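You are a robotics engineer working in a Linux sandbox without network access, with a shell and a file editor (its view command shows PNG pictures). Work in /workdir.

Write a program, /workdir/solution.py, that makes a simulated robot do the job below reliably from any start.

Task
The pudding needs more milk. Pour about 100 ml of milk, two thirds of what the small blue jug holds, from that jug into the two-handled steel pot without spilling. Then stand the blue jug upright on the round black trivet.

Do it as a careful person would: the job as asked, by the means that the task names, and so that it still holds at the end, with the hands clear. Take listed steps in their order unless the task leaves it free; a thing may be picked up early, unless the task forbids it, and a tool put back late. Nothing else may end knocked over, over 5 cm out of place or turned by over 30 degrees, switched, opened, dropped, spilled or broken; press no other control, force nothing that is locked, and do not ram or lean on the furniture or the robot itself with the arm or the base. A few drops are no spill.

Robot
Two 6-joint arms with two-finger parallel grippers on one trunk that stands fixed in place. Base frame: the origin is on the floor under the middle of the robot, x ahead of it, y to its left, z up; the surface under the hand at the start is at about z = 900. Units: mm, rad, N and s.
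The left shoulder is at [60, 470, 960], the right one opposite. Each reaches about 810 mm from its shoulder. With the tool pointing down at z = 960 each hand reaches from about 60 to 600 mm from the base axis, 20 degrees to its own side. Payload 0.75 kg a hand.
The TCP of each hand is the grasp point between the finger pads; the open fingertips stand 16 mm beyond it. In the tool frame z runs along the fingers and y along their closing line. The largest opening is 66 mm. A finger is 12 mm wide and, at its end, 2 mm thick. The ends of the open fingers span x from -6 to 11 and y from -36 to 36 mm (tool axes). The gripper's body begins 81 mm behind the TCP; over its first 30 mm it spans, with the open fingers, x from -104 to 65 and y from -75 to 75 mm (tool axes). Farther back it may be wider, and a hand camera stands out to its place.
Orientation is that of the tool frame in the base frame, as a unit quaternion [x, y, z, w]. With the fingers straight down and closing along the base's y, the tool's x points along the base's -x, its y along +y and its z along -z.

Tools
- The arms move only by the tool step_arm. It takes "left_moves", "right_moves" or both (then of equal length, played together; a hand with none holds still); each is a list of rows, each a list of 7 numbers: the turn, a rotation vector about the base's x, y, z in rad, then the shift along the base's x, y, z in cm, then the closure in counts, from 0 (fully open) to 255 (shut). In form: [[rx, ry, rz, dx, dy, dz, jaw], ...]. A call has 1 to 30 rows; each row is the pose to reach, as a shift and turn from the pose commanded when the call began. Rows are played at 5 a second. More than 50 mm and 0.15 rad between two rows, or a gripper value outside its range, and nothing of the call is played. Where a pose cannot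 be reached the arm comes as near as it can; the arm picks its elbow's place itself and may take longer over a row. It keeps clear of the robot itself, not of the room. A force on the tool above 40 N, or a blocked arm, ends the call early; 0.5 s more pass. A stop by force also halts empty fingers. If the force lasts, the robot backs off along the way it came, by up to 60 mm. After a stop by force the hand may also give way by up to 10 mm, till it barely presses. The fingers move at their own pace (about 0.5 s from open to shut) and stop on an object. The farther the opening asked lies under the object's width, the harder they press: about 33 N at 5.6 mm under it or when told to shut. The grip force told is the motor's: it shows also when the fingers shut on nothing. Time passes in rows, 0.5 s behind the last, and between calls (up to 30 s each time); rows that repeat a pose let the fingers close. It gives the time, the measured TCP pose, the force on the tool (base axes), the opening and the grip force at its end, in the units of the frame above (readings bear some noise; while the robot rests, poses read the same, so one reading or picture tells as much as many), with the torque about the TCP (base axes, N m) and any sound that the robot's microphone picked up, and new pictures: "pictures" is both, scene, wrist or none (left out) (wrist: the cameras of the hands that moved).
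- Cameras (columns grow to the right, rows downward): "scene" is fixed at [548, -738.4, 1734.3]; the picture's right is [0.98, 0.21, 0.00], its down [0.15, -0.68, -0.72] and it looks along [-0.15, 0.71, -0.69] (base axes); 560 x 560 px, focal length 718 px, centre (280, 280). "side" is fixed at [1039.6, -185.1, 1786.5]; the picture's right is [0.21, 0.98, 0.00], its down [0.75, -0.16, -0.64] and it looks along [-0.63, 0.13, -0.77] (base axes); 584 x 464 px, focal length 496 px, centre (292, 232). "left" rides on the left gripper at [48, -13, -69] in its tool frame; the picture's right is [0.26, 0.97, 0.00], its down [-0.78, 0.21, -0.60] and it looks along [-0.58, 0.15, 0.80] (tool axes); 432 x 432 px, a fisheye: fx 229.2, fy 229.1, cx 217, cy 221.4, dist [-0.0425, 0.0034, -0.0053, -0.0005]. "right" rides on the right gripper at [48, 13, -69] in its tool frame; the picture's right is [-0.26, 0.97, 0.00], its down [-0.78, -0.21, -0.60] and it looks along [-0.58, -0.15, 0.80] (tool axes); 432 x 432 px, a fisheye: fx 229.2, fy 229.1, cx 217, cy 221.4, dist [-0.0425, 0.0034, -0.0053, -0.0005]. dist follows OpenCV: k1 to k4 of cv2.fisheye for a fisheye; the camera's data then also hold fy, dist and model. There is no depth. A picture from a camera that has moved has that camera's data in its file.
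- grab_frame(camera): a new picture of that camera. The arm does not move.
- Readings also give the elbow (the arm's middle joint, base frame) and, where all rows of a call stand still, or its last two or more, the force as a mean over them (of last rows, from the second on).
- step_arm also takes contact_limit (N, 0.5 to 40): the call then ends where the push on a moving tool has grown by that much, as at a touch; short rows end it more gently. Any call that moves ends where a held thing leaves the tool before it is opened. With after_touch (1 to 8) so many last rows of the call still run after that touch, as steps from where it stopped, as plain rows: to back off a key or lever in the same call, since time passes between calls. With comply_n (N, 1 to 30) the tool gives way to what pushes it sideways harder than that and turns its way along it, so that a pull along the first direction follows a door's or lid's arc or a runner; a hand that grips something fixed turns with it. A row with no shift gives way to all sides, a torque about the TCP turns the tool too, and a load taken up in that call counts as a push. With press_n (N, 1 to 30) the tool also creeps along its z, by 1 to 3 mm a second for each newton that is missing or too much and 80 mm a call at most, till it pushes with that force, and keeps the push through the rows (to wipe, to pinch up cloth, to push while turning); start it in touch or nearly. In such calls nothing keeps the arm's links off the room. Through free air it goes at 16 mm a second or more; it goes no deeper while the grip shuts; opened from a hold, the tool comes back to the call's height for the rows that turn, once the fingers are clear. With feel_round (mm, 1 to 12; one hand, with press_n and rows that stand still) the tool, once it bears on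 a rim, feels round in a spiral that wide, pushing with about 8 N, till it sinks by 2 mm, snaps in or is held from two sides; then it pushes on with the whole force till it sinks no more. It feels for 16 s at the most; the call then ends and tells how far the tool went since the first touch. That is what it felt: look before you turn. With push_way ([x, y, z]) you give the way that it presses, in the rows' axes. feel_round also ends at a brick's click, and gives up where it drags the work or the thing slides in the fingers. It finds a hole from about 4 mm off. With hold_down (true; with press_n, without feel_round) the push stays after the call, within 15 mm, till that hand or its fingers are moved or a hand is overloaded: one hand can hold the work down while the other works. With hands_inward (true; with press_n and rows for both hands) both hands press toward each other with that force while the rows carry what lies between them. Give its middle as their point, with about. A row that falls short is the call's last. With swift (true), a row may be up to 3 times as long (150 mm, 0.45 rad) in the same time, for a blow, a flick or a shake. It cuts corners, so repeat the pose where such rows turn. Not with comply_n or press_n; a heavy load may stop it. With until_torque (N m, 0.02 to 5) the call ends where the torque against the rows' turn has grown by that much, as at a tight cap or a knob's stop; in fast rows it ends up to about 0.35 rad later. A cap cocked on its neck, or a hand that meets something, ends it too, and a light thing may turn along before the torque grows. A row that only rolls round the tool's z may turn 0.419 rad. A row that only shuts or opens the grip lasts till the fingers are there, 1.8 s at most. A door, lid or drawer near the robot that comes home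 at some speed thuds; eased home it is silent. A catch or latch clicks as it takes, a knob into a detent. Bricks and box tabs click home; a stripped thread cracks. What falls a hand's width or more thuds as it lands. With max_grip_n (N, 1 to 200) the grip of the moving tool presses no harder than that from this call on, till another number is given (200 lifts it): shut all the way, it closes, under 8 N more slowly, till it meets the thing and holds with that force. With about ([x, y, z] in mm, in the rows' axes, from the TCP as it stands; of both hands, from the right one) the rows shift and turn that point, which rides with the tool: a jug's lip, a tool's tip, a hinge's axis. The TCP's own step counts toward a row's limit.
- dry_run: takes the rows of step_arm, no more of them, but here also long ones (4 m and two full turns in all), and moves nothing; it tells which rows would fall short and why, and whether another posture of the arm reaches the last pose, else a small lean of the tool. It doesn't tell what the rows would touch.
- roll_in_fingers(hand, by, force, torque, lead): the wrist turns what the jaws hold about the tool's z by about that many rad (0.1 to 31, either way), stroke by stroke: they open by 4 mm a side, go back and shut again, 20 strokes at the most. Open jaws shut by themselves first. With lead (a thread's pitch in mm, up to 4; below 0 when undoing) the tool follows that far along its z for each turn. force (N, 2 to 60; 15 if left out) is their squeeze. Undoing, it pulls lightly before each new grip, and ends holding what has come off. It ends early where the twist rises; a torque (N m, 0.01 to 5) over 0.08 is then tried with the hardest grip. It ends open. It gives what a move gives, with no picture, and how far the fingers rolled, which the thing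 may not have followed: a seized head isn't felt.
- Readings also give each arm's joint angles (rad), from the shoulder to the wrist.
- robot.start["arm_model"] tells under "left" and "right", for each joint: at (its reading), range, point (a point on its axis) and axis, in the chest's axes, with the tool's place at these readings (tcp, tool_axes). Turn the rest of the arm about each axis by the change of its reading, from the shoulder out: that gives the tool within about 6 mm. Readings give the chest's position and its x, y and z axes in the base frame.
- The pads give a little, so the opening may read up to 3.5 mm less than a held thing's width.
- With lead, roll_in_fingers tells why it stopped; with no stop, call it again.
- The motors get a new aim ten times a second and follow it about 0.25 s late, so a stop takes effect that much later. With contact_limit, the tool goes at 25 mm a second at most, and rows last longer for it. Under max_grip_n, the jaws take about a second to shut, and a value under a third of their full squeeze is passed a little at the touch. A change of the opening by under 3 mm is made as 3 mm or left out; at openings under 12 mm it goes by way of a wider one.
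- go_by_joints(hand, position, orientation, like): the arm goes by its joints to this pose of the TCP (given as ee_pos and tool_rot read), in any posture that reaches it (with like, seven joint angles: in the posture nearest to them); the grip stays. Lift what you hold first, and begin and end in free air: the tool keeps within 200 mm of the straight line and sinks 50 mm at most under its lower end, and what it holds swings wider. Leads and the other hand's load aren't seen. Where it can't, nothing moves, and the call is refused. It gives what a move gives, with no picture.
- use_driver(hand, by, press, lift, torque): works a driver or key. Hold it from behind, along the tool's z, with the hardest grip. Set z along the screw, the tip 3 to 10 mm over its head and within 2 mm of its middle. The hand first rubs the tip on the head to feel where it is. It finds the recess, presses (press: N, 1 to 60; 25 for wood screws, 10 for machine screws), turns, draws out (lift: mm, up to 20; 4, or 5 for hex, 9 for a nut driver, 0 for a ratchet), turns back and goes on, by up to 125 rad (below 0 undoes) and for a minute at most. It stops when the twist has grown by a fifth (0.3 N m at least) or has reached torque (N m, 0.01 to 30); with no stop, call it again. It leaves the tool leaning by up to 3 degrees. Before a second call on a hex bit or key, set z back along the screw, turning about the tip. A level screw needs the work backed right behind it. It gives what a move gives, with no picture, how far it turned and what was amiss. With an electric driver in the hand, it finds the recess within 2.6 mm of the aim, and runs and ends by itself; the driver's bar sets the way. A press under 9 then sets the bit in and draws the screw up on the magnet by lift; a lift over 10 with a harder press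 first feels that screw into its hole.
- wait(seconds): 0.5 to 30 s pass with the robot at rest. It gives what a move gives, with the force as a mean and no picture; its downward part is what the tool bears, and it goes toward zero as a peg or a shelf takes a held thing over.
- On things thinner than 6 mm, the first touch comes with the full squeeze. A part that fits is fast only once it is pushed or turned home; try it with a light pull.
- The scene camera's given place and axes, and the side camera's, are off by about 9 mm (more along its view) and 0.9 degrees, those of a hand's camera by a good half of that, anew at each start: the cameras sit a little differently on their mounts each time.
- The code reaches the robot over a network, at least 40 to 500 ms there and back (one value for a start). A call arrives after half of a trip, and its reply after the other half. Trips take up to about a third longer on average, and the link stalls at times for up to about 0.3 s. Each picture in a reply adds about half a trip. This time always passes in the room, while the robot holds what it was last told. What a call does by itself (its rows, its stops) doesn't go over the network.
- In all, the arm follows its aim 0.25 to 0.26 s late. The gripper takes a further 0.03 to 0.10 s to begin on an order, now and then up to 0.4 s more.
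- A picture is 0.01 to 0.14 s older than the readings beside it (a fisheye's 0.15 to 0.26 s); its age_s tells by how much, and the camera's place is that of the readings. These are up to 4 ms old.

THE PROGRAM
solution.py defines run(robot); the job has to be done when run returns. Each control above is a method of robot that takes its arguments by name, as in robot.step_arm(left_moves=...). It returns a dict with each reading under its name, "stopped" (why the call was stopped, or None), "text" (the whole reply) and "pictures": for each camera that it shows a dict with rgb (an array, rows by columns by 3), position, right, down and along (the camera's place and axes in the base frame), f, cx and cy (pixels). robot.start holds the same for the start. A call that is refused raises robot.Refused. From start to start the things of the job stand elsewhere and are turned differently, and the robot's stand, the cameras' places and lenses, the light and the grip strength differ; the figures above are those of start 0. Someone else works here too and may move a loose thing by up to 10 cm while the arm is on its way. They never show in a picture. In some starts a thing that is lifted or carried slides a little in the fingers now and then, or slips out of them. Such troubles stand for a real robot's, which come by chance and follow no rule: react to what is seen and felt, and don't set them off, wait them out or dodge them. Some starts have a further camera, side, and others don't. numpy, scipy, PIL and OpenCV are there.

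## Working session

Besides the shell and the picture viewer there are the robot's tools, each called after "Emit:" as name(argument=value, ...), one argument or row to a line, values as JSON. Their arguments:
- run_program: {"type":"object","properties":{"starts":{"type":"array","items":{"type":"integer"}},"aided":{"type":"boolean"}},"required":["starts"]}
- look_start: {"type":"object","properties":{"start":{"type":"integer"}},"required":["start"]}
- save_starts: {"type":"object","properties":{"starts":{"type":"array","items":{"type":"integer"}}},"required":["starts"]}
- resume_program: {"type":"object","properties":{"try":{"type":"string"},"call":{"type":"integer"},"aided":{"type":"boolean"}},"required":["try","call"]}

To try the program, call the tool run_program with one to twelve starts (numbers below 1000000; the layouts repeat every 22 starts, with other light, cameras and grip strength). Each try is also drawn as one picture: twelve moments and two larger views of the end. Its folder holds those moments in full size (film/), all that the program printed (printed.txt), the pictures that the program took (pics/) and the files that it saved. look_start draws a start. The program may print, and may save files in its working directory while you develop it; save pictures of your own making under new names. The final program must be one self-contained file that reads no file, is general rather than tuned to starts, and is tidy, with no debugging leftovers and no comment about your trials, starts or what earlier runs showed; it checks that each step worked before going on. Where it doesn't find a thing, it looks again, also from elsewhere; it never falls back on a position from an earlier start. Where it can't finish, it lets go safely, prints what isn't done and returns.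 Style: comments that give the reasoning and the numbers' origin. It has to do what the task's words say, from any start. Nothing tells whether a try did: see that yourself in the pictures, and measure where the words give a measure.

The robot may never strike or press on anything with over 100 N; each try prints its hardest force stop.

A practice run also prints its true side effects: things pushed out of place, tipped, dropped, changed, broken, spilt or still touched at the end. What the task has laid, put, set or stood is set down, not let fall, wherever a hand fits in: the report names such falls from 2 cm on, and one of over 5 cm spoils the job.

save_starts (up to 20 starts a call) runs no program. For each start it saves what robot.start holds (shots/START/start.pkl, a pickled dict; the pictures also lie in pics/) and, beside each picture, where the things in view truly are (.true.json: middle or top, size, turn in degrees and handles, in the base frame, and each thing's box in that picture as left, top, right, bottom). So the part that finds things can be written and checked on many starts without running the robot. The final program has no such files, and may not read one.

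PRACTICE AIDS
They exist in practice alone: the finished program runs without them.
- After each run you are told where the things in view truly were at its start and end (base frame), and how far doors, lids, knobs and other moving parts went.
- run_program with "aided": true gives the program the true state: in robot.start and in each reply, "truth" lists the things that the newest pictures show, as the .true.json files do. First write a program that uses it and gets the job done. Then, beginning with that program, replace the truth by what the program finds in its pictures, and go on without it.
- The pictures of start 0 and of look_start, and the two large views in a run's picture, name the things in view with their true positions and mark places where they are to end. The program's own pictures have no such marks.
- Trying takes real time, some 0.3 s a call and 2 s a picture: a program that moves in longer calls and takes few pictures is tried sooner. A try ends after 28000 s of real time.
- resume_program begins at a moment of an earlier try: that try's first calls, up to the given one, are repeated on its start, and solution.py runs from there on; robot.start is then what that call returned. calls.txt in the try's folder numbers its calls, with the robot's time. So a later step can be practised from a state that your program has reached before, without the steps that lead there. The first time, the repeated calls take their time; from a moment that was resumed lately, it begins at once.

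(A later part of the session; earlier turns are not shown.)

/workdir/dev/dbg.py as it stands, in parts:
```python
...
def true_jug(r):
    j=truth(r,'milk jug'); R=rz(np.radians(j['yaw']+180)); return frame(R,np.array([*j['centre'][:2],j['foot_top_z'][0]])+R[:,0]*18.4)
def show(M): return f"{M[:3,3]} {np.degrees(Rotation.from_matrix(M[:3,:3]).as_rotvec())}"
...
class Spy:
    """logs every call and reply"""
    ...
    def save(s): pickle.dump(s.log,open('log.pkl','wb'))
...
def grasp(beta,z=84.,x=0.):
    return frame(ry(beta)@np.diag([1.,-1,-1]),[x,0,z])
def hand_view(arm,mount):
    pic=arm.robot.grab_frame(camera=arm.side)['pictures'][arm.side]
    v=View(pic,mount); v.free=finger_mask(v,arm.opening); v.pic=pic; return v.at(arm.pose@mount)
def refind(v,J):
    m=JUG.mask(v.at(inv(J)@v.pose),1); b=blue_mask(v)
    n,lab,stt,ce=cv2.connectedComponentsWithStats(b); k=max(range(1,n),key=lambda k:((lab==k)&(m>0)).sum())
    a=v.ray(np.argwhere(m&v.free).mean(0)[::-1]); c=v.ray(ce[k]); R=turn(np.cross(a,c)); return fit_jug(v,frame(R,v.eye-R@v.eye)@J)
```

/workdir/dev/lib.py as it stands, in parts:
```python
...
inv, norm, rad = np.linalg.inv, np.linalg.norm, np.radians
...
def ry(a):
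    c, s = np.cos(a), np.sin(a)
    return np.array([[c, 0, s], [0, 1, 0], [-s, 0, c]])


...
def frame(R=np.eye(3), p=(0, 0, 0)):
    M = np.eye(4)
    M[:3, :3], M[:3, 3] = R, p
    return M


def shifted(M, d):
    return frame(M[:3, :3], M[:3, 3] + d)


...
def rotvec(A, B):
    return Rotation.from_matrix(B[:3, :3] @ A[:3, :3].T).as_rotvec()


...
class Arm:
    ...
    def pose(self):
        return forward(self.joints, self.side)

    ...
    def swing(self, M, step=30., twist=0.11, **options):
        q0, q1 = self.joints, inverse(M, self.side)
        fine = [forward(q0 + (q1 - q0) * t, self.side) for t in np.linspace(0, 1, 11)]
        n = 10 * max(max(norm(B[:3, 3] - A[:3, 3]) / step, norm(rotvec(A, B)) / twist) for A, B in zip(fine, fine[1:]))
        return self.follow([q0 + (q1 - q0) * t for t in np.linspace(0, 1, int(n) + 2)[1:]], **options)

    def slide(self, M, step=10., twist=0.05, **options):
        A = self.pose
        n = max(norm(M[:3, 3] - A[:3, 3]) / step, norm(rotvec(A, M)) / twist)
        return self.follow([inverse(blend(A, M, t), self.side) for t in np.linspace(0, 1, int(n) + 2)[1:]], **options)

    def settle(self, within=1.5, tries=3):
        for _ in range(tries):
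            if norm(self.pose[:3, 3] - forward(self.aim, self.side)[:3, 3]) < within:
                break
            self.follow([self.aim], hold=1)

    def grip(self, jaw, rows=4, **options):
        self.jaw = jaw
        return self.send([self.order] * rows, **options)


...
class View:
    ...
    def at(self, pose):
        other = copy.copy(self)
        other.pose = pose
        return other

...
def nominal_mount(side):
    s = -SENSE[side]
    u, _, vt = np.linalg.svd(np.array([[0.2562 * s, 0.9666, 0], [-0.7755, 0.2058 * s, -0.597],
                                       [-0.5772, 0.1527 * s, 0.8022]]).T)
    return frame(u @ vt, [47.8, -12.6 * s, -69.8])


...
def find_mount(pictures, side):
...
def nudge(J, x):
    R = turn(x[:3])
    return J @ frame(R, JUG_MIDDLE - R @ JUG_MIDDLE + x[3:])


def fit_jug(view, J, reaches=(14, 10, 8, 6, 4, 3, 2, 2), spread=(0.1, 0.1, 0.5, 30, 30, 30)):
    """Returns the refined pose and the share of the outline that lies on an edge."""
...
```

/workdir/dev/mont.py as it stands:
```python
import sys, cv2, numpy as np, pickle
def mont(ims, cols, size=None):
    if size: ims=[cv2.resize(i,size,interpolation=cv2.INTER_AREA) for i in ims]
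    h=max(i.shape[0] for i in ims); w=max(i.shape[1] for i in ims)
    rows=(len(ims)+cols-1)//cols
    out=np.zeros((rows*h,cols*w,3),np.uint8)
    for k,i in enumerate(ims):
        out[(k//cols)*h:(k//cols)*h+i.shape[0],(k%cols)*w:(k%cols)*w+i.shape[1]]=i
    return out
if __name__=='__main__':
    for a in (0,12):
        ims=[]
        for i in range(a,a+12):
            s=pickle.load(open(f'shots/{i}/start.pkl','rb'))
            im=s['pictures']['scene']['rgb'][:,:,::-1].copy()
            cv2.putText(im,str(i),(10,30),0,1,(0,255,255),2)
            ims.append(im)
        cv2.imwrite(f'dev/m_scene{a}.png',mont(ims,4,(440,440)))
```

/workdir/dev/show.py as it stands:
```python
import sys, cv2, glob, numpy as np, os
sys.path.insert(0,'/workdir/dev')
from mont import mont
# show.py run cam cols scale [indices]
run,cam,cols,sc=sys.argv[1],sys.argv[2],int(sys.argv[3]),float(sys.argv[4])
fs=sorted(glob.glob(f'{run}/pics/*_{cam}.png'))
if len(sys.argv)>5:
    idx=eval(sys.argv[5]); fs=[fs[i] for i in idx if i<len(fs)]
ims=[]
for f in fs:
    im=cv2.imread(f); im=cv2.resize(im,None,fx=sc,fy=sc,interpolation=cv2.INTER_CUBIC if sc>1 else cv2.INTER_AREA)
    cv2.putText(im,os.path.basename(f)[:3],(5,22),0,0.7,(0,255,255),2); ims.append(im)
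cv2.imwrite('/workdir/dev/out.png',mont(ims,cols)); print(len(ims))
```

```bash
cd /workdir; cat runs/007_start15/log.txt | cut -c1-420; python3 dev/show.py runs/007_start15 left 5 0.8
```

```text
10 mount [ 5.56 -2.67 -7.78] 0.926829268292683
10 jug [373.6  246.97 900.71] [-0.96  0.27 75.07] 0.9629629629629629
15 hover [ 23.78   0.18 127.33] [-0.14  0.14  0.06] 0.9479768786127167
20 hover [ 26.84   1.03 126.92] [ 0.28 -0.15 -0.08] 0.9532163742690059
25 hover [ 25.58  -1.52 126.39] [-0.22 -0.12  0.33] 0.9415204678362573
30 in [ 19.49   0.05 108.23] [0.11 0.23 0.33] 0.9386503067484663 [13.0, -5.6, 1.8]
35 in [ 0.66  1.2  83.79] [-0.35 -0.33 -1.66] 0.9703703703703703 [11.3, -6.0, -1.1]
37 shut [ 0.79 -0.38 83.81] [ 0.61 -0.5  -0.44] 0.9652173913043478 62.8 33.7
39 lift hand in jug [ 0.82 -0.59 83.7 ] [ 0.87 -0.5   0.19] 0.97 62.8 read jug [373.39 250.25 925.21] 0.6 46.7 [{'name': 'milk jug', 'centre': [369.0, 234.0, 974.0], 'size': [115.0, 75.0, 100.0], 'yaw': -102.0, 'tilt': 0, 'foot_top_z': [924.0, 1025.0], 'handles': [[358.0, 182.0, 988.0]]}]
41 high hand in jug [ 0.86 -0.56 83.68] [ 0.74 -0.5  -0.02] 0.98 62.8 read jug [ 374.36  249.81 1027.56] 1.1 50.3 [{'name': 'milk jug', 'centre': [370.0, 235.0, 1076.0], 'size': [115.0, 75.0, 100.0], 'yaw': -102.0, 'tilt': 0, 'foot_top_z': [1026.0, 1126.0], 'handles': [[359.0, 182.0, 1090.0]]}]
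44 turned hand in jug [ 4.49  0.43 83.68] [-0.86 13.51  3.87] 0.98 62.6 read jug [ 457.2    46.91 1036.66] 2.0 59.4 [{'name': 'milk jug', 'centre': [468.0, 35.0, 1088.0], 'size': [115.0, 75.0, 100.0], 'yaw': -44.0, 'tilt': 3, 'foot_top_z': [1035.0, 1141.0], 'handles': [[507.0, -1.0, 1103.0]]}]
49 over hand in jug [-1.71  2.08 84.04] [-3.04 13.21 -2.42] 0.08 59.1 read jug [ 577.2   -74.41 1020.44] 38.4 68.7 [{'name': 'milk jug', 'centre': [562.0, -62.0, 1054.0], 'size': [115.0, 75.0, 100.0], 'yaw': -42.0, 'tilt': 11, 'foot_top_z': [992.0, 1116.0], 'handles': [[603.0, -99.0, 1058.0]]}]
51 t42 hand in jug [-5.35  4.71 83.  ] [ -5.03  12.67 -10.  ] 0.1 58.4 read jug [ 582.48  -76.7  1034.27] 43.3 72.3 [{'name': 'milk jug', 'centre': [565.0, -64.0, 1063.0], 'size': [115.0, 75.0, 100.0], 'yaw': -44.0, 'tilt': 13, 'foot_top_z': [1000.0, 1126.0], 'handles': [[604.0, -103.0, 1064.0]]}]
52 0
right_finger_force: 0.0
right_joint angles: [0.716, 0.234, 0.0, 1.337, 0.255, 1.028, -0.173]
right_elbow: [155.9, -385.9, 1237.8]
left joints allow a turn about the tool's z of: [3.316, -2.967]
chest position: [0.2, 0.0, 959.8]
chest axes: [[1.0, 0.0, -0.0001], [0.0, 1.0, 0.0], [0.0001, 0.0, 1.0]]
54 t46 hand in jug [-12.89  10.72  82.44] [ -4.39  13.47 -25.59] 0.13 58.4 read jug [ 578.84  -76.48 1029.2 ] 46.6 76.3 [{'name': 'milk jug', 'centre': [565.0, -69.0, 1064.0], 'size': [115.0, 75.0, 100.0], 'yaw': -47.0, 'tilt': 13, 'foot_top_z': [1000.0, 1128.0], 'handles': [[601.0, -110.0, 1069.0]]}]
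55 0
right_finger_force: 0.1
right_joint angles: [0.717, 0.236, 0.0, 1.335, 0.255, 1.028, -0.173]
right_elbow: [155.9, -385.9, 1237.8]
left joints allow a turn about the tool's z of: [3.491, -4.538]
chest position: [0.2, 0.0, 959.8]
chest axes: [[1.0, 0.0, -0.0001], [0.0, 1.0, 0.0], [0.0001, 0.0, 1.0]]
57 t50 hand in jug [-11.84  14.28  83.22] [ -3.54  15.47 -36.53] 0.16 58.2 read jug [ 582.23  -79.39 1017.12] 46.3 82.1 [{'name': 'milk jug', 'centre': [564.0, -76.0, 1051.0], 'size': [115.0, 75.0, 100.0], 'yaw': -55.0, 'tilt': 23, 'foot_top_z': [982.0, 1120.0], 'handles': [[591.0, -124.0, 1055.0]]}]
58 0
right_finger_force: 0.0
right_joint angles: [0.717, 0.236, 0.0, 1.335, 0.255, 1.028, -0.173]
right_elbow: [155.9, -385.9, 1237.8]
left joints allow a turn about the tool's z of: [1.047, -5.061]
chest position: [0.2, 0.0, 959.8]
chest axes: [[1.0, 0.0, -0.0001], [0.0, 1.0, 0.0], [0.0001, 0.0, 1.0]]
60 t54 hand in jug [-12.14  16.15  83.07] [ -3.89  15.93 -39.57] 0.22 58.0 read jug [ 590.07  -82.83 1025.68] 53.4 87.1 [{'name': 'milk jug', 'centre': [567.0, -78.0, 1056.0], 'size': [115.0, 75.0, 100.0], 'yaw': -58.0, 'tilt': 31, 'foot_top_z': [988.0, 1124.0], 'handles': [[590.0, -128.0, 1062.0]]}]
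61 .0
right_finger_force: 0.1
right_joint angles: [0.717, 0.237, 0.0, 1.335, 0.255, 1.028, -0.175]
right_elbow: [157.0, -385.9, 1238.0]
left joints allow a turn about the tool's z of: [0.349, -5.76]
chest position: [0.2, 0.0, 959.8]
chest axes: [[1.0, 0.0, -0.0001], [0.0, 1.0, 0.0], [0.0001, 0.0, 1.0]]
63 t58 hand in jug [-16.34  14.51  82.89] [ -6.08  16.42 -28.93] 0.18 57.5 read jug [ 592.69  -80.9  1030.15] 56.3 90.5 [{'name': 'milk jug', 'centre': [568.0, -76.0, 1059.0], 'size': [115.0, 75.0, 100.0], 'yaw': -57.0, 'tilt': 35, 'foot_top_z': [991.0, 1127.0], 'handles': [[591.0, -126.0, 1065.0]]}]
64 6.0
right_finger_force: 0.1
right_joint angles: [0.717, 0.237, 0.0, 1.335, 0.255, 1.028, -0.175]
right_elbow: [157.0, -385.9, 1238.0]
left joints allow a turn about the tool's z of: [0.0, -5.934]
chest position: [0.2, 0.0, 959.8]
chest axes: [[1.0, 0.0, -0.0001], [0.0, 1.0, 0.0], [0.0001, 0.0, 1.0]]
66 t62 hand in jug [-22.48  10.46  83.1 ] [ -8.52  17.38 -14.35] 0.12 57.3 read jug [ 593.06  -78.69 1027.67] 55.9 93.9 [{'name': 'milk jug', 'centre': [569.0, -75.0, 1059.0], 'size': [115.0, 75.0, 100.0], 'yaw': -53.0, 'tilt': 31, 'foot_top_z': [989.0, 1128.0], 'handles': [[596.0, -123.0, 1063.0]]}]
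67 6.0
right_finger_force: 0.1
right_joint angles: [0.717, 0.237, 0.0, 1.335, 0.255, 1.028, -0.175]
right_elbow: [157.0, -385.9, 1238.0]
left joints allow a turn about the tool's z of: [0.0, -6.109]
chest position: [0.2, 0.0, 959.8]
chest axes: [[1.0, 0.0, -0.0001], [0.0, 1.0, 0.0], [0.0001, 0.0, 1.0]]
69 t66 hand in jug [-26.57   7.27  82.56] [-10.11  17.12  -5.37] 0.15 57.3 read jug [ 594.93  -74.64 1025.57] 55.4 96.3 [{'name': 'milk jug', 'centre': [572.0, -73.0, 1058.0], 'size': [115.0, 75.0, 100.0], 'yaw': -52.0, 'tilt': 30, 'foot_top_z': [988.0, 1128.0], 'handles': [[600.0, -120.0, 1062.0]]}]
70 6.0
right_finger_force: 0.1
right_joint angles: [0.717, 0.237, 0.0, 1.335, 0.255, 1.028, -0.175]
right_elbow: [157.0, -385.9, 1238.0]
left joints allow a turn about the tool's z of: [0.0, -6.109]
chest position: [0.2, 0.0, 959.8]
chest axes: [[1.0, 0.0, -0.0001], [0.0, 1.0, 0.0], [0.0001, 0.0, 1.0]]
73 t70 hand in jug [-28.     3.51  81.16] [-11.33  15.99   2.72] 0.22 57.3 read jug [ 593.69  -69.8  1011.07] 53.4 99.5 [{'name': 'milk jug', 'centre': [573.0, -70.0, 1044.0], 'size': [115.0, 75.0, 100.0], 'yaw': -52.0, 'tilt': 29, 'foot_top_z': [973.0, 1116.0], 'handles': [[602.0, -116.0, 1046.0]]}]
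74 6.0
right_finger_force: 0.0
right_joint angles: [0.717, 0.237, 0.0, 1.335, 0.255, 1.028, -0.175]
right_elbow: [157.1, -385.0, 1237.0]
left joints allow a turn about the tool's z of: [0.0, -6.109]
chest position: [0.2, 0.0, 959.8]
chest axes: [[1.0, 0.0, -0.0001], [0.0, 1.0, 0.0], [0.0001, 0.0, 1.0]]
21
```

View /workdir/dev/out.png

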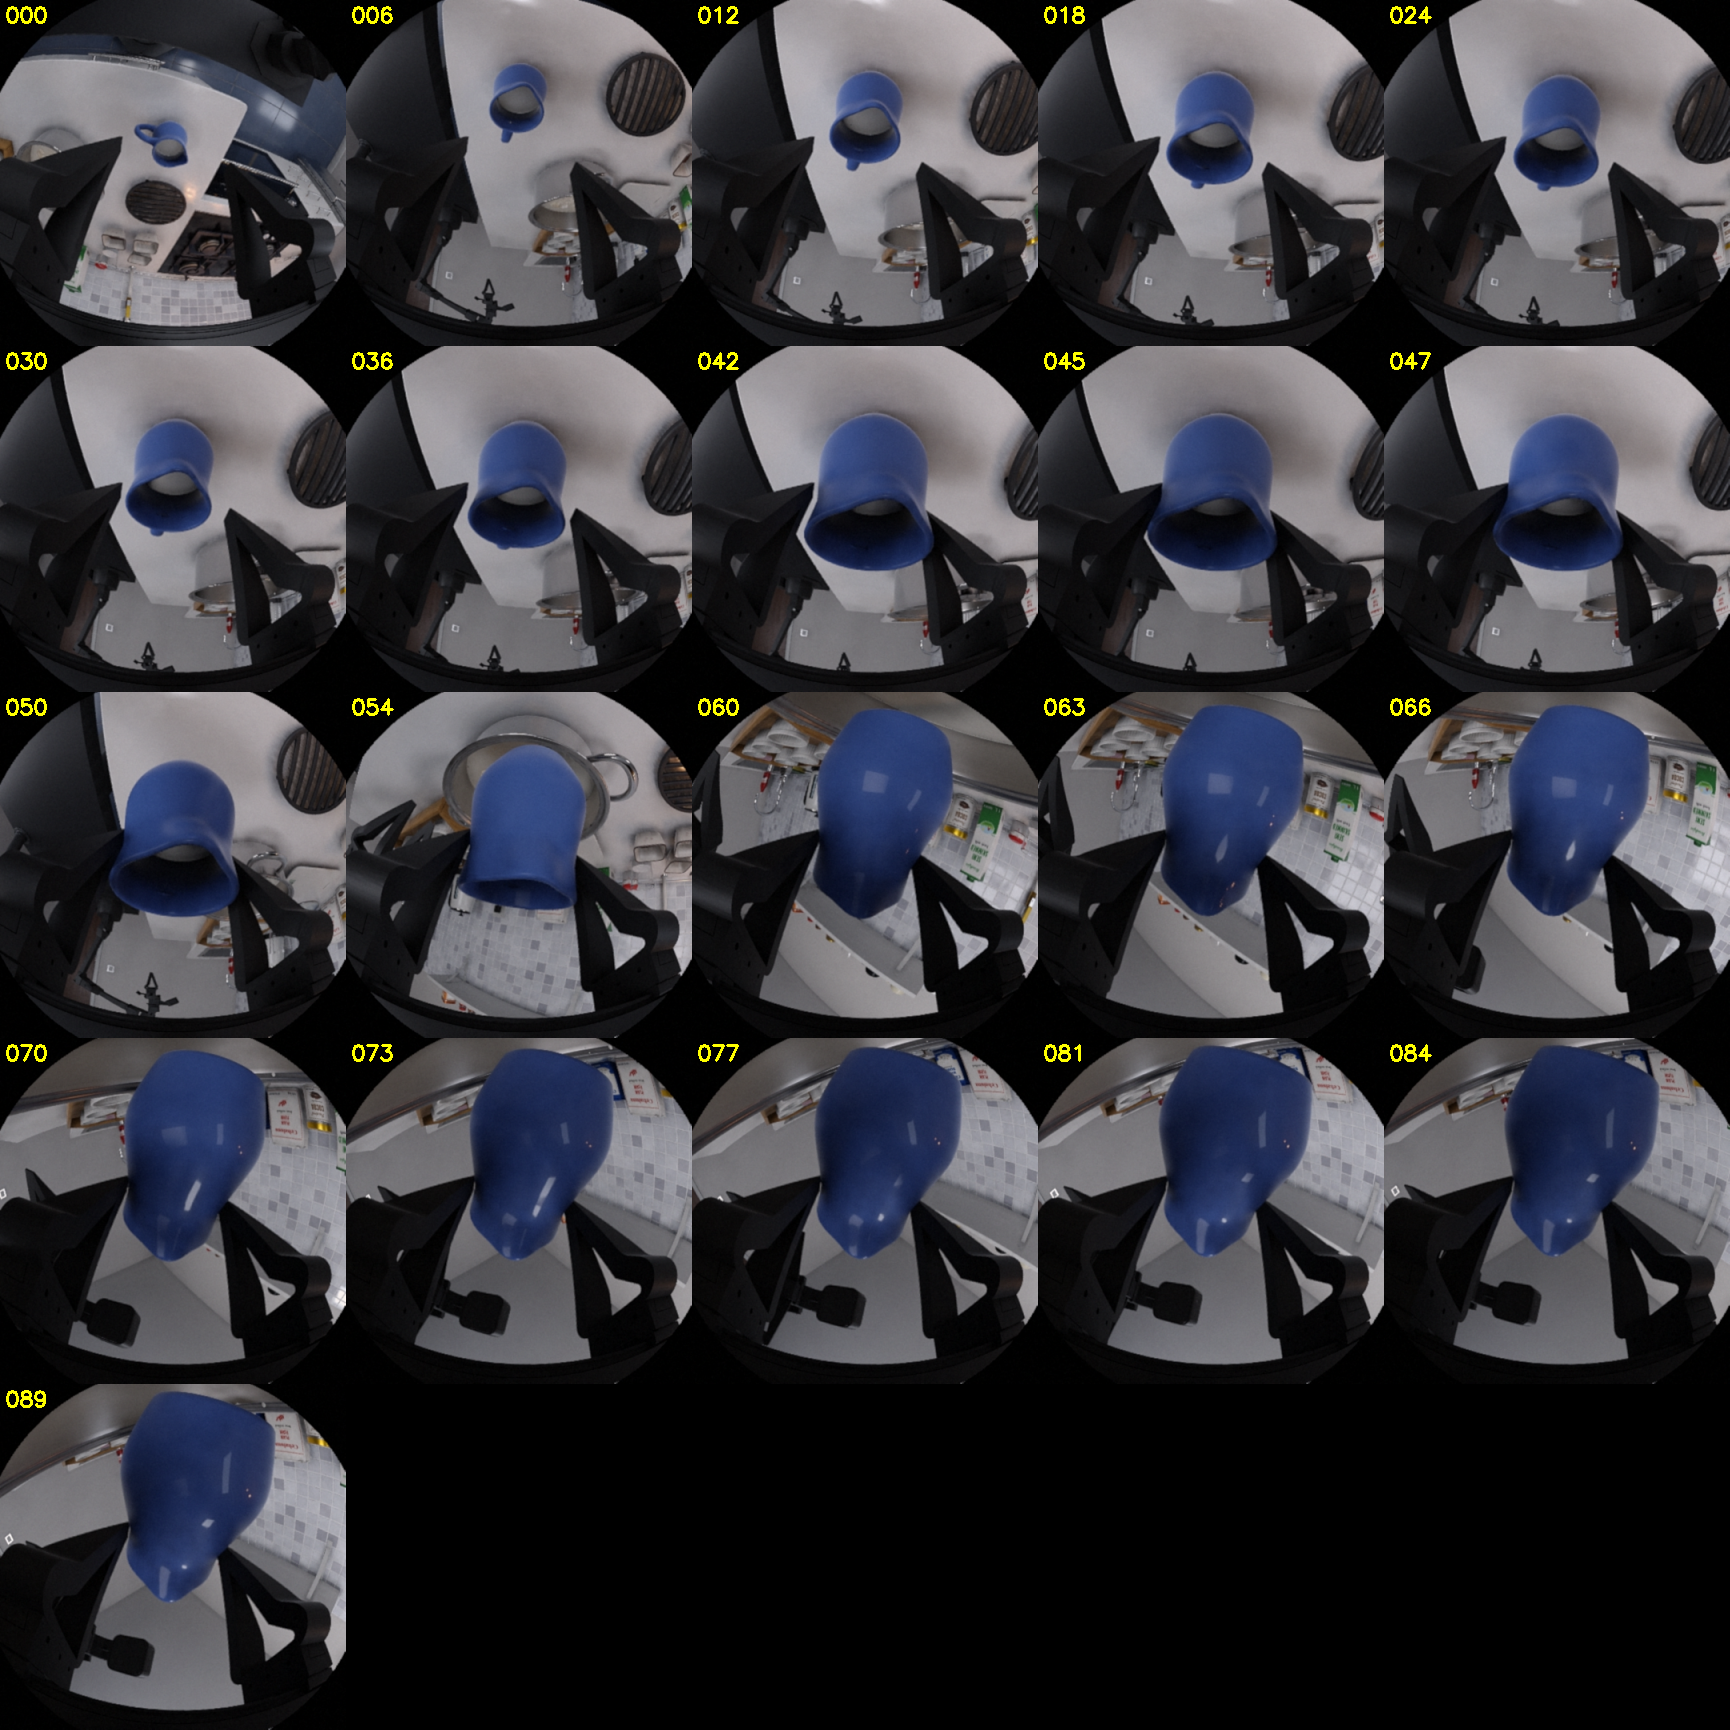

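```bash
cd /workdir; cat > solution.py <<'E'
import sys; sys.path.insert(0,'/workdir/dev')
from dbg import *
def run(robot):
    robot=Spy(robot)
    try: go(robot)
    finally: robot.save()
def go(robot):
    say=robot.say
    L=Arm(robot,'left'); J=true_jug(robot.start)
    G=grasp(rad(20)); mount=nominal_mount('left')
    pics=[robot.start['pictures']['left']]
    for off in ([40,0,130],[30,0,75]):
        L.swing(J@shifted(G,off),hold=1); L.settle(); v=hand_view(L,mount); pics.append(v.pic)
    mount,g=find_mount(pics,'left'); say('mount',mount[:3,3]-nominal_mount('left')[:3,3],g)
    v=v.at(L.pose@mount); J,g=refind(v,J); say('jug',show(J),g)
    for G,jaw in ((grasp(rad(15),80,3),0),(grasp(rad(15),77,3),0),(grasp(rad(15),83,3),0),(grasp(rad(0),84,-47),130)):
        L.jaw=jaw
        def rel(): return show(inv(J)@L.pose@inv(frame(G[:3,:3])))
        L.slide(J@shifted(G,[10,0,60]),hold=1)
        for off in ([15,0,44],[12,0,22],[3,0,6],[0,0,0]):
            if jaw: off=[0,0,off[2]]
            L.slide(J@shifted(G,off),step=5,hold=1); L.settle(0.8); v=hand_view(L,mount); J,g=fit_jug(v,J); say('in',rel(),round(g,2),L.reply['left_contact_force'])
        L.grip(255); v=hand_view(L,mount); J,g=fit_jug(v,J); say('shut',rel(),round(g,2),L.opening,L.reply['left_finger_force'])
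        H=inv(L.pose)@J; M0=L.pose; H0=H
        def check(tag):
            nonlocal H
            v=hand_view(L,mount); J1,g=fit_jug(v,L.pose@H); H=inv(L.pose)@J1
            say(tag,'hand in jug',show(inv(H)@inv(frame(G[:3,:3]))),round(g,2),L.opening,'read jug',J1[:3,3],round(np.degrees(np.arccos(J1[2,2])),1),[(t['centre'],t['tilt']) for t in robot.log[-1][2].get('truth',[]) if t['name']=='milk jug'])
        L.slide(shifted(L.pose,[0,0,15]),step=5,hold=1); check('lift')
        L.slide(shifted(L.pose,[0,0,25]),step=5,hold=1); Q=L.pose
        for t in (10,20,30,40,20,0):
            L.slide(Q@frame(ry(-rad(t))),twist=0.04,hold=1); check(f't{t}')
        L.slide(shifted(J,[0,0,8])@inv(H),hold=1); L.settle(); L.slide(shifted(J,[0,0,-3])@inv(H),step=3,hold=2); check('down'); J=L.pose@H
        L.grip(jaw); L.slide(shifted(L.pose,[0,0,50]),step=5,hold=1); v=hand_view(L,mount); J,g=fit_jug(v,J); say('free',show(J),g)
E
```

```text
(no output)
```

Emit:
run_program(
  starts=[15],
  aided=true,
)

```text
start 15: the program ran to its end; ended at 246 s after 183 calls; force stops 0; side effects: cream jug tipped; spilled 148 ml or g; something was spilt; picture: runs/008_start15/film.png
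truly, at the start (base frame, mm): milk jug middle [370.0, 233.0, 950.0], turned -103.0 degrees; steel pot middle [530.0, -20.0, 951.0], turned -90.0 degrees; trivet top [598.0, 275.0, 918.0], turned 97.0 degrees; ramekin middle [597.0, -475.0, 932.0], turned -53.0 degrees; ramekin middle [597.0, -345.0, 932.0], turned -90.0 degrees; ramekin middle [597.0, -605.0, 932.0], turned -16.0 degrees; wooden tray middle [662.0, -475.0, 931.0], turned -90.0 degrees; trivet middle [598.0, 275.0, 909.0], turned 97.0 degrees
truly, at the end (base frame, mm): milk jug middle [368.0, 111.0, 930.0], turned -168.0 degrees; steel pot middle [530.0, -20.0, 951.0], turned -90.0 degrees; trivet top [598.0, 275.0, 918.0], turned 97.0 degrees; trivet middle [598.0, 275.0, 909.0], turned 97.0 degrees; top baking drawer unit drawer middle [479.0, 78.0, 779.0], slid to 0.0 (shut 0.0, open 470.0); ramekin middle [597.0, -475.0, 932.0], turned -53.0 degrees; second baking drawer unit drawer middle [479.0, 78.0, 635.0], slid to 0.0 (shut 0.0, open 470.0); ramekin middle [597.0, -345.0, 932.0], turned -90.0 degrees; ramekin middle [597.0, -605.0, 932.0], turned -16.0 degrees; oven temperature dial middle [535.0, 531.0, 808.0], turned to 0.0 degrees (shut 0.0, open 260.0); wooden tray middle [662.0, -475.0, 931.0], turned -90.0 degrees; flour bowl middle [790.0, 285.0, 924.0], turned -84.0 degrees; cocoa bowl middle [805.0, 170.0, 924.0], turned -85.0 degrees
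truly, parts that move: top baking drawer unit drawer slides from 0 (shut) to 470 (open) mm: 0 at the start, 0 to 0 on the way, 0 at the end; oven temperature dial turns from 0 (shut) to 260 (open) degrees: 0 at the start, 0 to 0 on the way, 0 at the end; front right knob turns from 0 (shut) to 160 (open) degrees: 0 at the start, 0 to 0 on the way, 0 at the end; second baking drawer unit drawer slides from 0 (shut) to 470 (open) mm: 0 at the start, 0 to 0 on the way, 0 at the end; kitchen scale tare button slides from 0 (shut) to 2 (open) mm: -0 at the start, -0 to -0 on the way, -0 at the end
```

```bash
cd /workdir; cat runs/008_start15/log.txt | cut -c1-220
```

```text
9 mount [ 5.59 -2.66 -7.7 ] 0.9512195121951219
9 jug [373.47 246.91 901.24] [-0.98  0.28 75.03] 0.9583333333333334
15 in [ 15.99   0.63 125.35] [-0.48  0.17 -0.01] 0.99 [14.3, -8.2, 3.8]
20 in [ 14.31   1.26 104.69] [ 0.19  0.1  -0.16] 0.94 [1.6, -1.7, -6.3]
25 in [ 6.05 -0.29 86.44] [-0.28 -0.33 -0.33] 0.94 [0.6, 0.1, -8.5]
29 in [ 2.93  0.7  80.29] [ 0.45  0.24 -0.62] 0.96 [-10.9, 6.5, -5.3]
31 shut [ 2.76 -0.45 80.64] [1.16 0.54 1.27] 0.97 63.7 33.5
33 lift hand in jug [ 2.67 -0.39 80.67] [1.07 0.26 0.79] 0.99 63.7 read jug [372.62 251.41 910.53] 0.0 [([369.0, 234.0, 960.0], 0)]
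36 t10 hand in jug [ 3.75 -0.57 80.57] [1.29 3.58 1.52] 0.99 63.7 read jug [373.38 241.02 938.12] 6.5 [([369.0, 231.0, 988.0], 6)]
38 t20 hand in jug [ 7.24  2.57 79.54] [-2.79 17.45 21.75] 0.99 63.7 read jug [368.09 244.9  936.99] 2.5 [([364.0, 231.0, 984.0], 2)]
40 t30 hand in jug [ 0.97  1.95 80.16] [-6.23 18.61 26.11] 0.44 63.0 read jug [366.29 239.94 937.11] 11.1 [([364.0, 232.0, 975.0], 18)]
42 t40 hand in jug [ 4.64 -3.53 80.23] [-6.25 18.56 26.04] 0.01 0.0 read jug [359.03 237.18 939.63] 12.0 [([420.0, 194.0, 932.0], 96)]
44 t20 hand in jug [ 7.84 -6.96 81.38] [-6.28 18.54 26.01] 0.01 0.0 read jug [359.48 254.01 933.4 ] 3.1 [([420.0, 194.0, 932.0], 96)]
46 t0 hand in jug [ 7.84 -6.96 81.38] [-6.28 18.54 26.01] 0.0 0.0 read jug [363.83 279.76 937.25] 19.5 [([420.0, 194.0, 932.0], 96)]
50 down hand in jug [ 5.44 -5.08 81.12] [-6.24 18.58 26.09] 0.03 0.0 read jug [375.68 252.36 898.16] 0.6 [([420.0, 194.0, 932.0], 96)]
53 free [381.65 256.81 897.82] [-0.34  0.07 74.55] 0.02976190476190476
59 in [ 22.55  17.02 134.57] [-0.91 -0.73 -1.4 ] 0.04 [-5.2, 3.9, -3.5]
64 in [ 19.26  11.22 104.66] [-0.38  0.13 -0.08] 0.03 [13.7, -6.7, 2.9]
68 in [16.84  2.38 87.14] [-0.22  0.6  -2.46] 0.06 [2.6, -1.5, -6.0]
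73 in [ 8.97  7.99 82.44] [ 0.26 -5.16  3.98] 0.13 [-0.3, 1.7, -8.1]
75 shut [ 8.59  6.53 82.77] [ 0.31 -4.99  4.11] 0.0 0.0 26.0
77 lift hand in jug [ 8.75  5.46 82.54] [ 0.34 -4.99  4.13] 0.01 0.0 read jug [406.84 216.72 884.36] 4.8 [([393.0, 159.0, 930.0], 76)]
80 t10 hand in jug [ 31.76   0.9  104.65] [ 1.75 -6.53  3.62] 0.44 0.0 read jug [397.85 174.38 900.41] 16.2 [([393.0, 159.0, 930.0], 76)]
82 t20 hand in jug [ 20.51   5.11 108.39] [-1.84 -5.97  0.82] 0.38 0.0 read jug [395.07 168.25 902.36] 26.0 [([393.0, 159.0, 930.0], 76)]
84 t30 hand in jug [ 12.07   6.71 102.51] [-0.89 -2.38  4.52] 0.45 0.0 read jug [394.49 170.33 910.83] 32.1 [([393.0, 159.0, 930.0], 76)]
86 t40 hand in jug [  6.33   3.83 101.26] [ 0.91  3.67 15.81] 0.44 0.0 read jug [397.21 168.8  912.07] 35.9 [([393.0, 159.0, 930.0], 76)]
88 t20 hand in jug [ 23.68  10.19 105.05] [-3.81  1.7  13.17] 0.1 0.0 read jug [394.91 180.39 895.98] 17.7 [([393.0, 159.0, 930.0], 76)]
90 t0 hand in jug [ 31.8   11.14 104.76] [-5.03  1.32 12.7 ] 0.12 0.0 read jug [391.7  208.64 883.73] 7.0 [([393.0, 159.0, 930.0], 76)]
94 down hand in jug [ 31.43  12.12 105.01] [-5.02  1.32 12.71] 0.0 0.0 read jug [409.03 216.65 868.68] 4.9 [([393.0, 159.0, 930.0], 76)]
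97 free [405.98 215.57 869.99] [-2.77  4.46 74.49] 0.015706806282722512
103 in [ 30.4   -1.08 134.66] [ 7.61 -3.53 10.72] 0.21 [-13.6, 6.3, -5.4]
108 in [ 13.13   1.82 110.15] [-0.32 -5.77 -0.41] 0.25 [12.1, -5.6, -1.8]
113 in [ 9.29 -0.91 94.08] [ 2.74 -5.6   9.8 ] 0.16 [15.2, -6.8, -0.3]
117 in [-16.04   3.36  68.38] [ 1.38 -3.82  6.53] 0.18 [-3.5, 1.9, -8.0]
119 shut [-16.03   2.72  69.01] [ 1.35 -3.89  6.54] 0.01 0.0 24.5
121 lift hand in jug [-11.01   2.95  64.32] [ 1.42 -3.77  5.94] 0.01 0.0 read jug [407.53 183.16 889.47] 25.0 [([372.0, 126.0, 929.0], 96)]
124 t10 hand in jug [-8.37 11.8  63.58] [ 2.36 -4.55 -3.86] 0.14 0.0 read jug [408.32 168.09 924.76] 35.2 [([372.0, 126.0, 929.0], 96)]
126 t20 hand in jug [-6.51 15.24 63.72] [-1.36 -6.41 -6.51] 0.22 0.0 read jug [399.05 159.02 929.26] 45.4 [([372.0, 126.0, 929.0], 96)]
128 t30 hand in jug [-1.78 17.36 74.35] [-6.22 -5.39 -5.88] 0.18 0.0 read jug [383.63 145.07 930.21] 52.9 [([372.0, 126.0, 929.0], 96)]
130 t40 hand in jug [-6.82 21.52 80.08] [-9.02 -5.2  -1.82] 0.12 0.0 read jug [376.46 136.03 936.63] 62.0 [([372.0, 126.0, 929.0], 96)]
132 t20 hand in jug [-0.63 22.2  74.18] [-14.7 -11.6  -0.3] 0.31 0.0 read jug [380.81 148.84 925.68] 48.1 [([372.0, 126.0, 929.0], 96)]
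134 t0 hand in jug [ 9.88 16.11 67.19] [-11.38 -16.25  -1.53] 0.27 0.0 read jug [388.05 158.38 928.2 ] 33.4 [([372.0, 126.0, 929.0], 96)]
138 down hand in jug [ 9.88 16.11 67.19] [-11.38 -16.25  -1.53] 0.0 0.0 read jug [411.39 185.07 867.92] 25.1 [([372.0, 126.0, 929.0], 96)]
141 free [412.08 181.62 870.83] [-21.89   9.61  42.81] 0.045454545454545456
145 in [-47.99   0.59 114.59] [-3.63 -0.1   9.87] 0.07 [2.8, -2.7, 4.3]
150 in [-45.2   -1.74 116.81] [-0.95  1.03 -1.77] 0.04 [13.8, -8.7, 3.2]
155 in [-53.18   1.6   88.7 ] [-0.78  0.3   2.85] 0.04 [-0.5, -0.3, -7.4]
160 in [-53.89   2.72  81.14] [-1.2  -0.04  1.43] 0.04 [-1.1, 2.6, 3.8]
162 shut [-55.59   1.88  80.93] [-1.35  0.25  1.17] 0.0 0.0 25.9
164 lift hand in jug [-55.56   1.15  80.96] [-1.36  0.25  1.53] 0.02 0.0 read jug [424.98 188.69 886.17] 18.0 [([368.0, 111.0, 930.0], 76)]
167 t10 hand in jug [-55.32   0.97  80.87] [-1.35  0.25  1.54] 0.0 0.0 read jug [412.76 178.14 908.34] 26.2 [([368.0, 111.0, 930.0], 76)]
169 t20 hand in jug [-52.83  11.56  77.42] [-1.32  0.2   0.53] 0.08 0.0 read jug [401.61 161.28 911.22] 34.7 [([368.0, 111.0, 930.0], 76)]
171 t30 hand in jug [-53.7   20.72  75.83] [-1.18 -0.15 -7.37] 0.06 0.0 read jug [390.55 150.23 912.47] 44.7 [([368.0, 111.0, 930.0], 76)]
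173 t40 hand in jug [-57.76  20.56  75.98] [-0.44 -1.97 -6.5 ] 0.14 0.0 read jug [378.74 142.26 914.76] 56.1 [([368.0, 111.0, 930.0], 76)]
175 t20 hand in jug [-53.76  26.    77.04] [-0.23 -1.54 -7.52] 0.04 0.0 read jug [409.64 153.35 912.  ] 37.1 [([368.0, 111.0, 930.0], 76)]
177 t0 hand in jug [-60.06  26.19  67.73] [  0.06  -0.93 -11.76] 0.02 0.0 read jug [438.43 184.71 927.96] 20.2 [([368.0, 111.0, 930.0], 76)]
180 down hand in jug [-59.64  29.09  67.51] [  0.07  -0.93 -13.14] 0.01 0.0 read jug [424.98 185.59 873.25] 18.3 [([368.0, 111.0, 930.0], 76)]
183 free [428.81 178.41 882.14] [-17.03   6.95  20.95] 0.07079646017699115
```

```bash
cd /workdir; cat > solution.py <<'E'
import sys, os; sys.path.insert(0,'/workdir/dev')
from dbg import *
def run(robot):
    robot=Spy(robot)
    try: go(robot)
    finally: robot.save()
def side(beta,psi,p,s=-1):
    # tool from the side s*y, closing line in the handle's plane at angle psi from x
    z=np.array([0,-s*np.sin(beta),-np.cos(beta)]); y=np.array([1.,0,0]); x=np.cross(y,z)
    if x[2]>0: x,y=-x,-y
    return frame(ry(psi)@np.array([x,y,z]).T,p)
def go(robot):
    say=robot.say; st=int(os.getcwd().split('start')[1])
    L=Arm(robot,'left'); J=true_jug(robot.start)
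    G=grasp(rad(20)); mount=nominal_mount('left')
    pics=[robot.start['pictures']['left']]
    for off in ([40,0,130],[30,0,75]):
        L.swing(J@shifted(G,off),hold=1); L.settle(); v=hand_view(L,mount); pics.append(v.pic)
    mount,g=find_mount(pics,'left'); say('mount',mount[:3,3]-nominal_mount('left')[:3,3],g)
    v=v.at(L.pose@mount); J,g=refind(v,J); say('jug',show(J),g)
    G={15:grasp(0,84,-47),37:grasp(rad(10),72,-66),59:side(rad(65),0,[-71,0,62],1),81:grasp(0,44,-55)}[st]
    L.jaw=jaw=130
    def rel(): return show(inv(J)@L.pose@inv(frame(G[:3,:3])))
    def back(d): return J@G@frame(p=[0,0,-d])
    if st==59: L.swing(shifted(back(90),[0,0,100]))
    L.swing(back(90 if st!=15 else 70),hold=1); v=hand_view(L,mount); J,g=refind(v,J)
    for d in ((65,) if st==81 else ())+(42,18,0):
        L.slide(back(d),step=5,hold=1); L.settle(0.8); v=hand_view(L,mount); J,g=fit_jug(v,J); say('in',rel(),round(g,2),L.reply['left_contact_force'])
    L.grip(255); v=hand_view(L,mount); J,g=fit_jug(v,J); say('shut',rel(),round(g,2),L.opening,L.reply['left_finger_force'])
    H=inv(L.pose)@J; H0=H
    def check(tag):
        nonlocal H
        v=hand_view(L,mount); J1,g=fit_jug(v,L.pose@H); H=inv(L.pose)@J1
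        say(tag,'hand in jug',show(inv(H)@inv(frame(G[:3,:3]))),round(g,2),L.opening,'read jug',J1[:3,3],round(np.degrees(np.arccos(J1[2,2])),1),[(t['centre'],t['tilt'],t['foot_top_z'][0]) for t in robot.log[-1][2].get('truth',[]) if t['name']=='milk jug'])
        return norm(rotvec(H,H0))<0.2
    L.slide(shifted(L.pose,[0,0,15]),step=5,hold=1); ok=check('lift')
    if ok:
        L.slide(shifted(L.pose,[0,0,25]),step=5,hold=1); ok=check('lift'); Q=L.pose@H
        robot.wait(seconds=20); check('waited')
        for t in (10,20,35,0,-15,0):
            if not ok: break
            L.slide(nudge(Q,np.array([0,rad(t),0,0,0,0]))@inv(H),twist=0.05,hold=1); ok=check(f't{t}')
        for t in (15,-15,0):
            if not ok: break
            L.slide(nudge(Q,np.array([rad(t),0,0,0,0,0]))@inv(H),twist=0.05,hold=1); ok=check(f'side{t}')
    L.slide(shifted(J,[0,0,8])@inv(H),hold=1); L.settle(); L.slide(shifted(J,[0,0,-3])@inv(H),step=3,hold=2); check('down'); J=L.pose@H
    L.grip(jaw); L.slide(L.pose@frame(p=[0,0,-70]),step=5,hold=1); v=hand_view(L,mount); J,g=fit_jug(v,J); say('free',show(J),g)
E
```

```text
(no output)
```

Emit:
run_program(
  starts=[15,37,59,81],
  aided=true,
)

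```text
start 15: the program ran to its end; ended at 76 s after 43 calls; force stops 0; side effects: none; picture: runs/009_start15/film.png
truly, at the start (base frame, mm): milk jug middle [370.0, 233.0, 950.0], turned -103.0 degrees; steel pot middle [530.0, -20.0, 951.0], turned -90.0 degrees; trivet top [598.0, 275.0, 918.0], turned 97.0 degrees; ramekin middle [597.0, -475.0, 932.0], turned -53.0 degrees; ramekin middle [597.0, -345.0, 932.0], turned -90.0 degrees; ramekin middle [597.0, -605.0, 932.0], turned -16.0 degrees; wooden tray middle [662.0, -475.0, 931.0], turned -90.0 degrees; trivet middle [598.0, 275.0, 909.0], turned 97.0 degrees
truly, at the end (base frame, mm): milk jug middle [347.0, 195.0, 950.0], turned -111.0 degrees; steel pot middle [530.0, -20.0, 951.0], turned -90.0 degrees; trivet top [598.0, 275.0, 918.0], turned 97.0 degrees; trivet middle [598.0, 275.0, 909.0], turned 97.0 degrees; top baking drawer unit drawer middle [479.0, 78.0, 779.0], slid to 0.0 (shut 0.0, open 470.0); ramekin middle [597.0, -475.0, 932.0], turned -53.0 degrees; ramekin middle [597.0, -345.0, 932.0], turned -90.0 degrees; ramekin middle [597.0, -605.0, 932.0], turned -16.0 degrees; wooden tray middle [662.0, -475.0, 931.0], turned -90.0 degrees
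truly, parts that move: top baking drawer unit drawer slides from 0 (shut) to 470 (open) mm: 0 at the start, 0 to 0 on the way, 0 at the end; oven temperature dial turns from 0 (shut) to 260 (open) degrees: 0 at the start, 0 to 0 on the way, 0 at the end; front right knob turns from 0 (shut) to 160 (open) degrees: 0 at the start, 0 to 0 on the way, 0 at the end; second baking drawer unit drawer slides from 0 (shut) to 470 (open) mm: 0 at the start, 0 to 0 on the way, 0 at the end

start 37: the program ran to its end; ended at 92 s after 58 calls; force stops 0; side effects: spilled 51 ml or g; something was spilt; picture: runs/009_start37/film.png
truly, at the start (base frame, mm): milk jug middle [370.0, 233.0, 950.0], turned -103.0 degrees; steel pot middle [530.0, -20.0, 951.0], turned -90.0 degrees; trivet top [598.0, 275.0, 918.0], turned 97.0 degrees; ramekin middle [597.0, -475.0, 932.0], turned -53.0 degrees; ramekin middle [597.0, -345.0, 932.0], turned -90.0 degrees; ramekin middle [597.0, -605.0, 932.0], turned -16.0 degrees; wooden tray middle [662.0, -475.0, 931.0], turned -90.0 degrees; trivet middle [598.0, 275.0, 909.0], turned 97.0 degrees
truly, at the end (base frame, mm): milk jug middle [369.0, 235.0, 950.0], turned -99.0 degrees; steel pot middle [530.0, -20.0, 951.0], turned -90.0 degrees; trivet top [598.0, 275.0, 918.0], turned 97.0 degrees; trivet middle [598.0, 275.0, 909.0], turned 97.0 degrees; top baking drawer unit drawer middle [479.0, 78.0, 779.0], slid to 0.0 (shut 0.0, open 470.0); ramekin middle [597.0, -475.0, 932.0], turned -53.0 degrees; ramekin middle [597.0, -345.0, 932.0], turned -90.0 degrees; ramekin middle [597.0, -605.0, 932.0], turned -16.0 degrees; oven temperature dial middle [535.0, 531.0, 808.0], turned to 0.0 degrees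 (shut 0.0, open 260.0); second baking drawer unit drawer middle [479.0, 78.0, 635.0], slid to 0.0 (shut 0.0, open 470.0); wooden tray middle [662.0, -475.0, 931.0], turned -90.0 degrees; flour bowl middle [790.0, 285.0, 924.0], turned -84.0 degrees
truly, parts that move: top baking drawer unit drawer slides from 0 (shut) to 470 (open) mm: 0 at the start, 0 to 0 on the way, 0 at the end; oven temperature dial turns from 0 (shut) to 260 (open) degrees: 0 at the start, 0 to 0 on the way, 0 at the end; front right knob turns from 0 (shut) to 160 (open) degrees: 0 at the start, 0 to 0 on the way, 0 at the end; second baking drawer unit drawer slides from 0 (shut) to 470 (open) mm: 0 at the start, 0 to 0 on the way, 0 at the end

start 59: the program ran to its end; ended at 93 s after 57 calls; force stops 0; side effects: none; picture: runs/009_start59/film.png
truly, at the start (base frame, mm): milk jug middle [370.0, 233.0, 950.0], turned -103.0 degrees; steel pot middle [530.0, -20.0, 951.0], turned -90.0 degrees; trivet top [598.0, 275.0, 918.0], turned 97.0 degrees; ramekin middle [597.0, -475.0, 932.0], turned -53.0 degrees; ramekin middle [597.0, -345.0, 932.0], turned -90.0 degrees; ramekin middle [597.0, -605.0, 932.0], turned -16.0 degrees; wooden tray middle [662.0, -475.0, 931.0], turned -90.0 degrees; trivet middle [598.0, 275.0, 909.0], turned 97.0 degrees
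truly, at the end (base frame, mm): milk jug middle [348.0, 238.0, 950.0], turned -71.0 degrees; steel pot middle [530.0, -20.0, 951.0], turned -90.0 degrees; trivet top [598.0, 275.0, 918.0], turned 97.0 degrees; top baking drawer unit drawer middle [479.0, 78.0, 779.0], slid to 0.0 (shut 0.0, open 470.0); trivet middle [598.0, 275.0, 909.0], turned 97.0 degrees; ramekin middle [597.0, -475.0, 932.0], turned -53.0 degrees; ramekin middle [597.0, -345.0, 932.0], turned -90.0 degrees; ramekin middle [597.0, -605.0, 932.0], turned -16.0 degrees; second baking drawer unit drawer middle [479.0, 78.0, 635.0], slid to 0.0 (shut 0.0, open 470.0); wooden tray middle [662.0, -475.0, 931.0], turned -90.0 degrees
truly, parts that move: top baking drawer unit drawer slides from 0 (shut) to 470 (open) mm: 0 at the start, 0 to 0 on the way, 0 at the end; oven temperature dial turns from 0 (shut) to 260 (open) degrees: 0 at the start, 0 to 0 on the way, 0 at the end; front right knob turns from 0 (shut) to 160 (open) degrees: 0 at the start, 0 to 0 on the way, 0 at the end; second baking drawer unit drawer slides from 0 (shut) to 470 (open) mm: 0 at the start, 0 to 0 on the way, 0 at the end

start 81: the program ran to its end; ended at 89 s after 62 calls; force stops 0; side effects: cream jug tipped; spilled 140 ml or g; something was spilt; picture: runs/009_start81/film.png
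truly, at the start (base frame, mm): milk jug middle [370.0, 233.0, 950.0], turned -103.0 degrees; steel pot middle [530.0, -20.0, 951.0], turned -90.0 degrees; trivet top [598.0, 275.0, 918.0], turned 97.0 degrees; ramekin middle [597.0, -475.0, 932.0], turned -53.0 degrees; ramekin middle [597.0, -345.0, 932.0], turned -90.0 degrees; ramekin middle [597.0, -605.0, 932.0], turned -16.0 degrees; trivet middle [598.0, 275.0, 909.0], turned 97.0 degrees; wooden tray middle [662.0, -475.0, 931.0], turned -90.0 degrees
truly, at the end (base frame, mm): milk jug middle [468.0, 193.0, 930.0], turned 3.0 degrees; steel pot middle [530.0, -20.0, 951.0], turned -90.0 degrees; trivet top [598.0, 275.0, 918.0], turned 97.0 degrees; trivet middle [598.0, 275.0, 909.0], turned 97.0 degrees; top baking drawer unit drawer middle [479.0, 78.0, 779.0], slid to 0.0 (shut 0.0, open 470.0); ramekin middle [597.0, -475.0, 932.0], turned -53.0 degrees; ramekin middle [597.0, -345.0, 932.0], turned -90.0 degrees; ramekin middle [597.0, -605.0, 932.0], turned -16.0 degrees; second baking drawer unit drawer middle [479.0, 78.0, 635.0], slid to 0.0 (shut 0.0, open 470.0); wooden tray middle [662.0, -475.0, 931.0], turned -90.0 degrees; flour bowl middle [790.0, 285.0, 924.0], turned -84.0 degrees
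truly, parts that move: top baking drawer unit drawer slides from 0 (shut) to 470 (open) mm: 0 at the start, 0 to 0 on the way, 0 at the end; second baking drawer unit drawer slides from 0 (shut) to 470 (open) mm: 0 at the start, 0 to 0 on the way, 0 at the end
```

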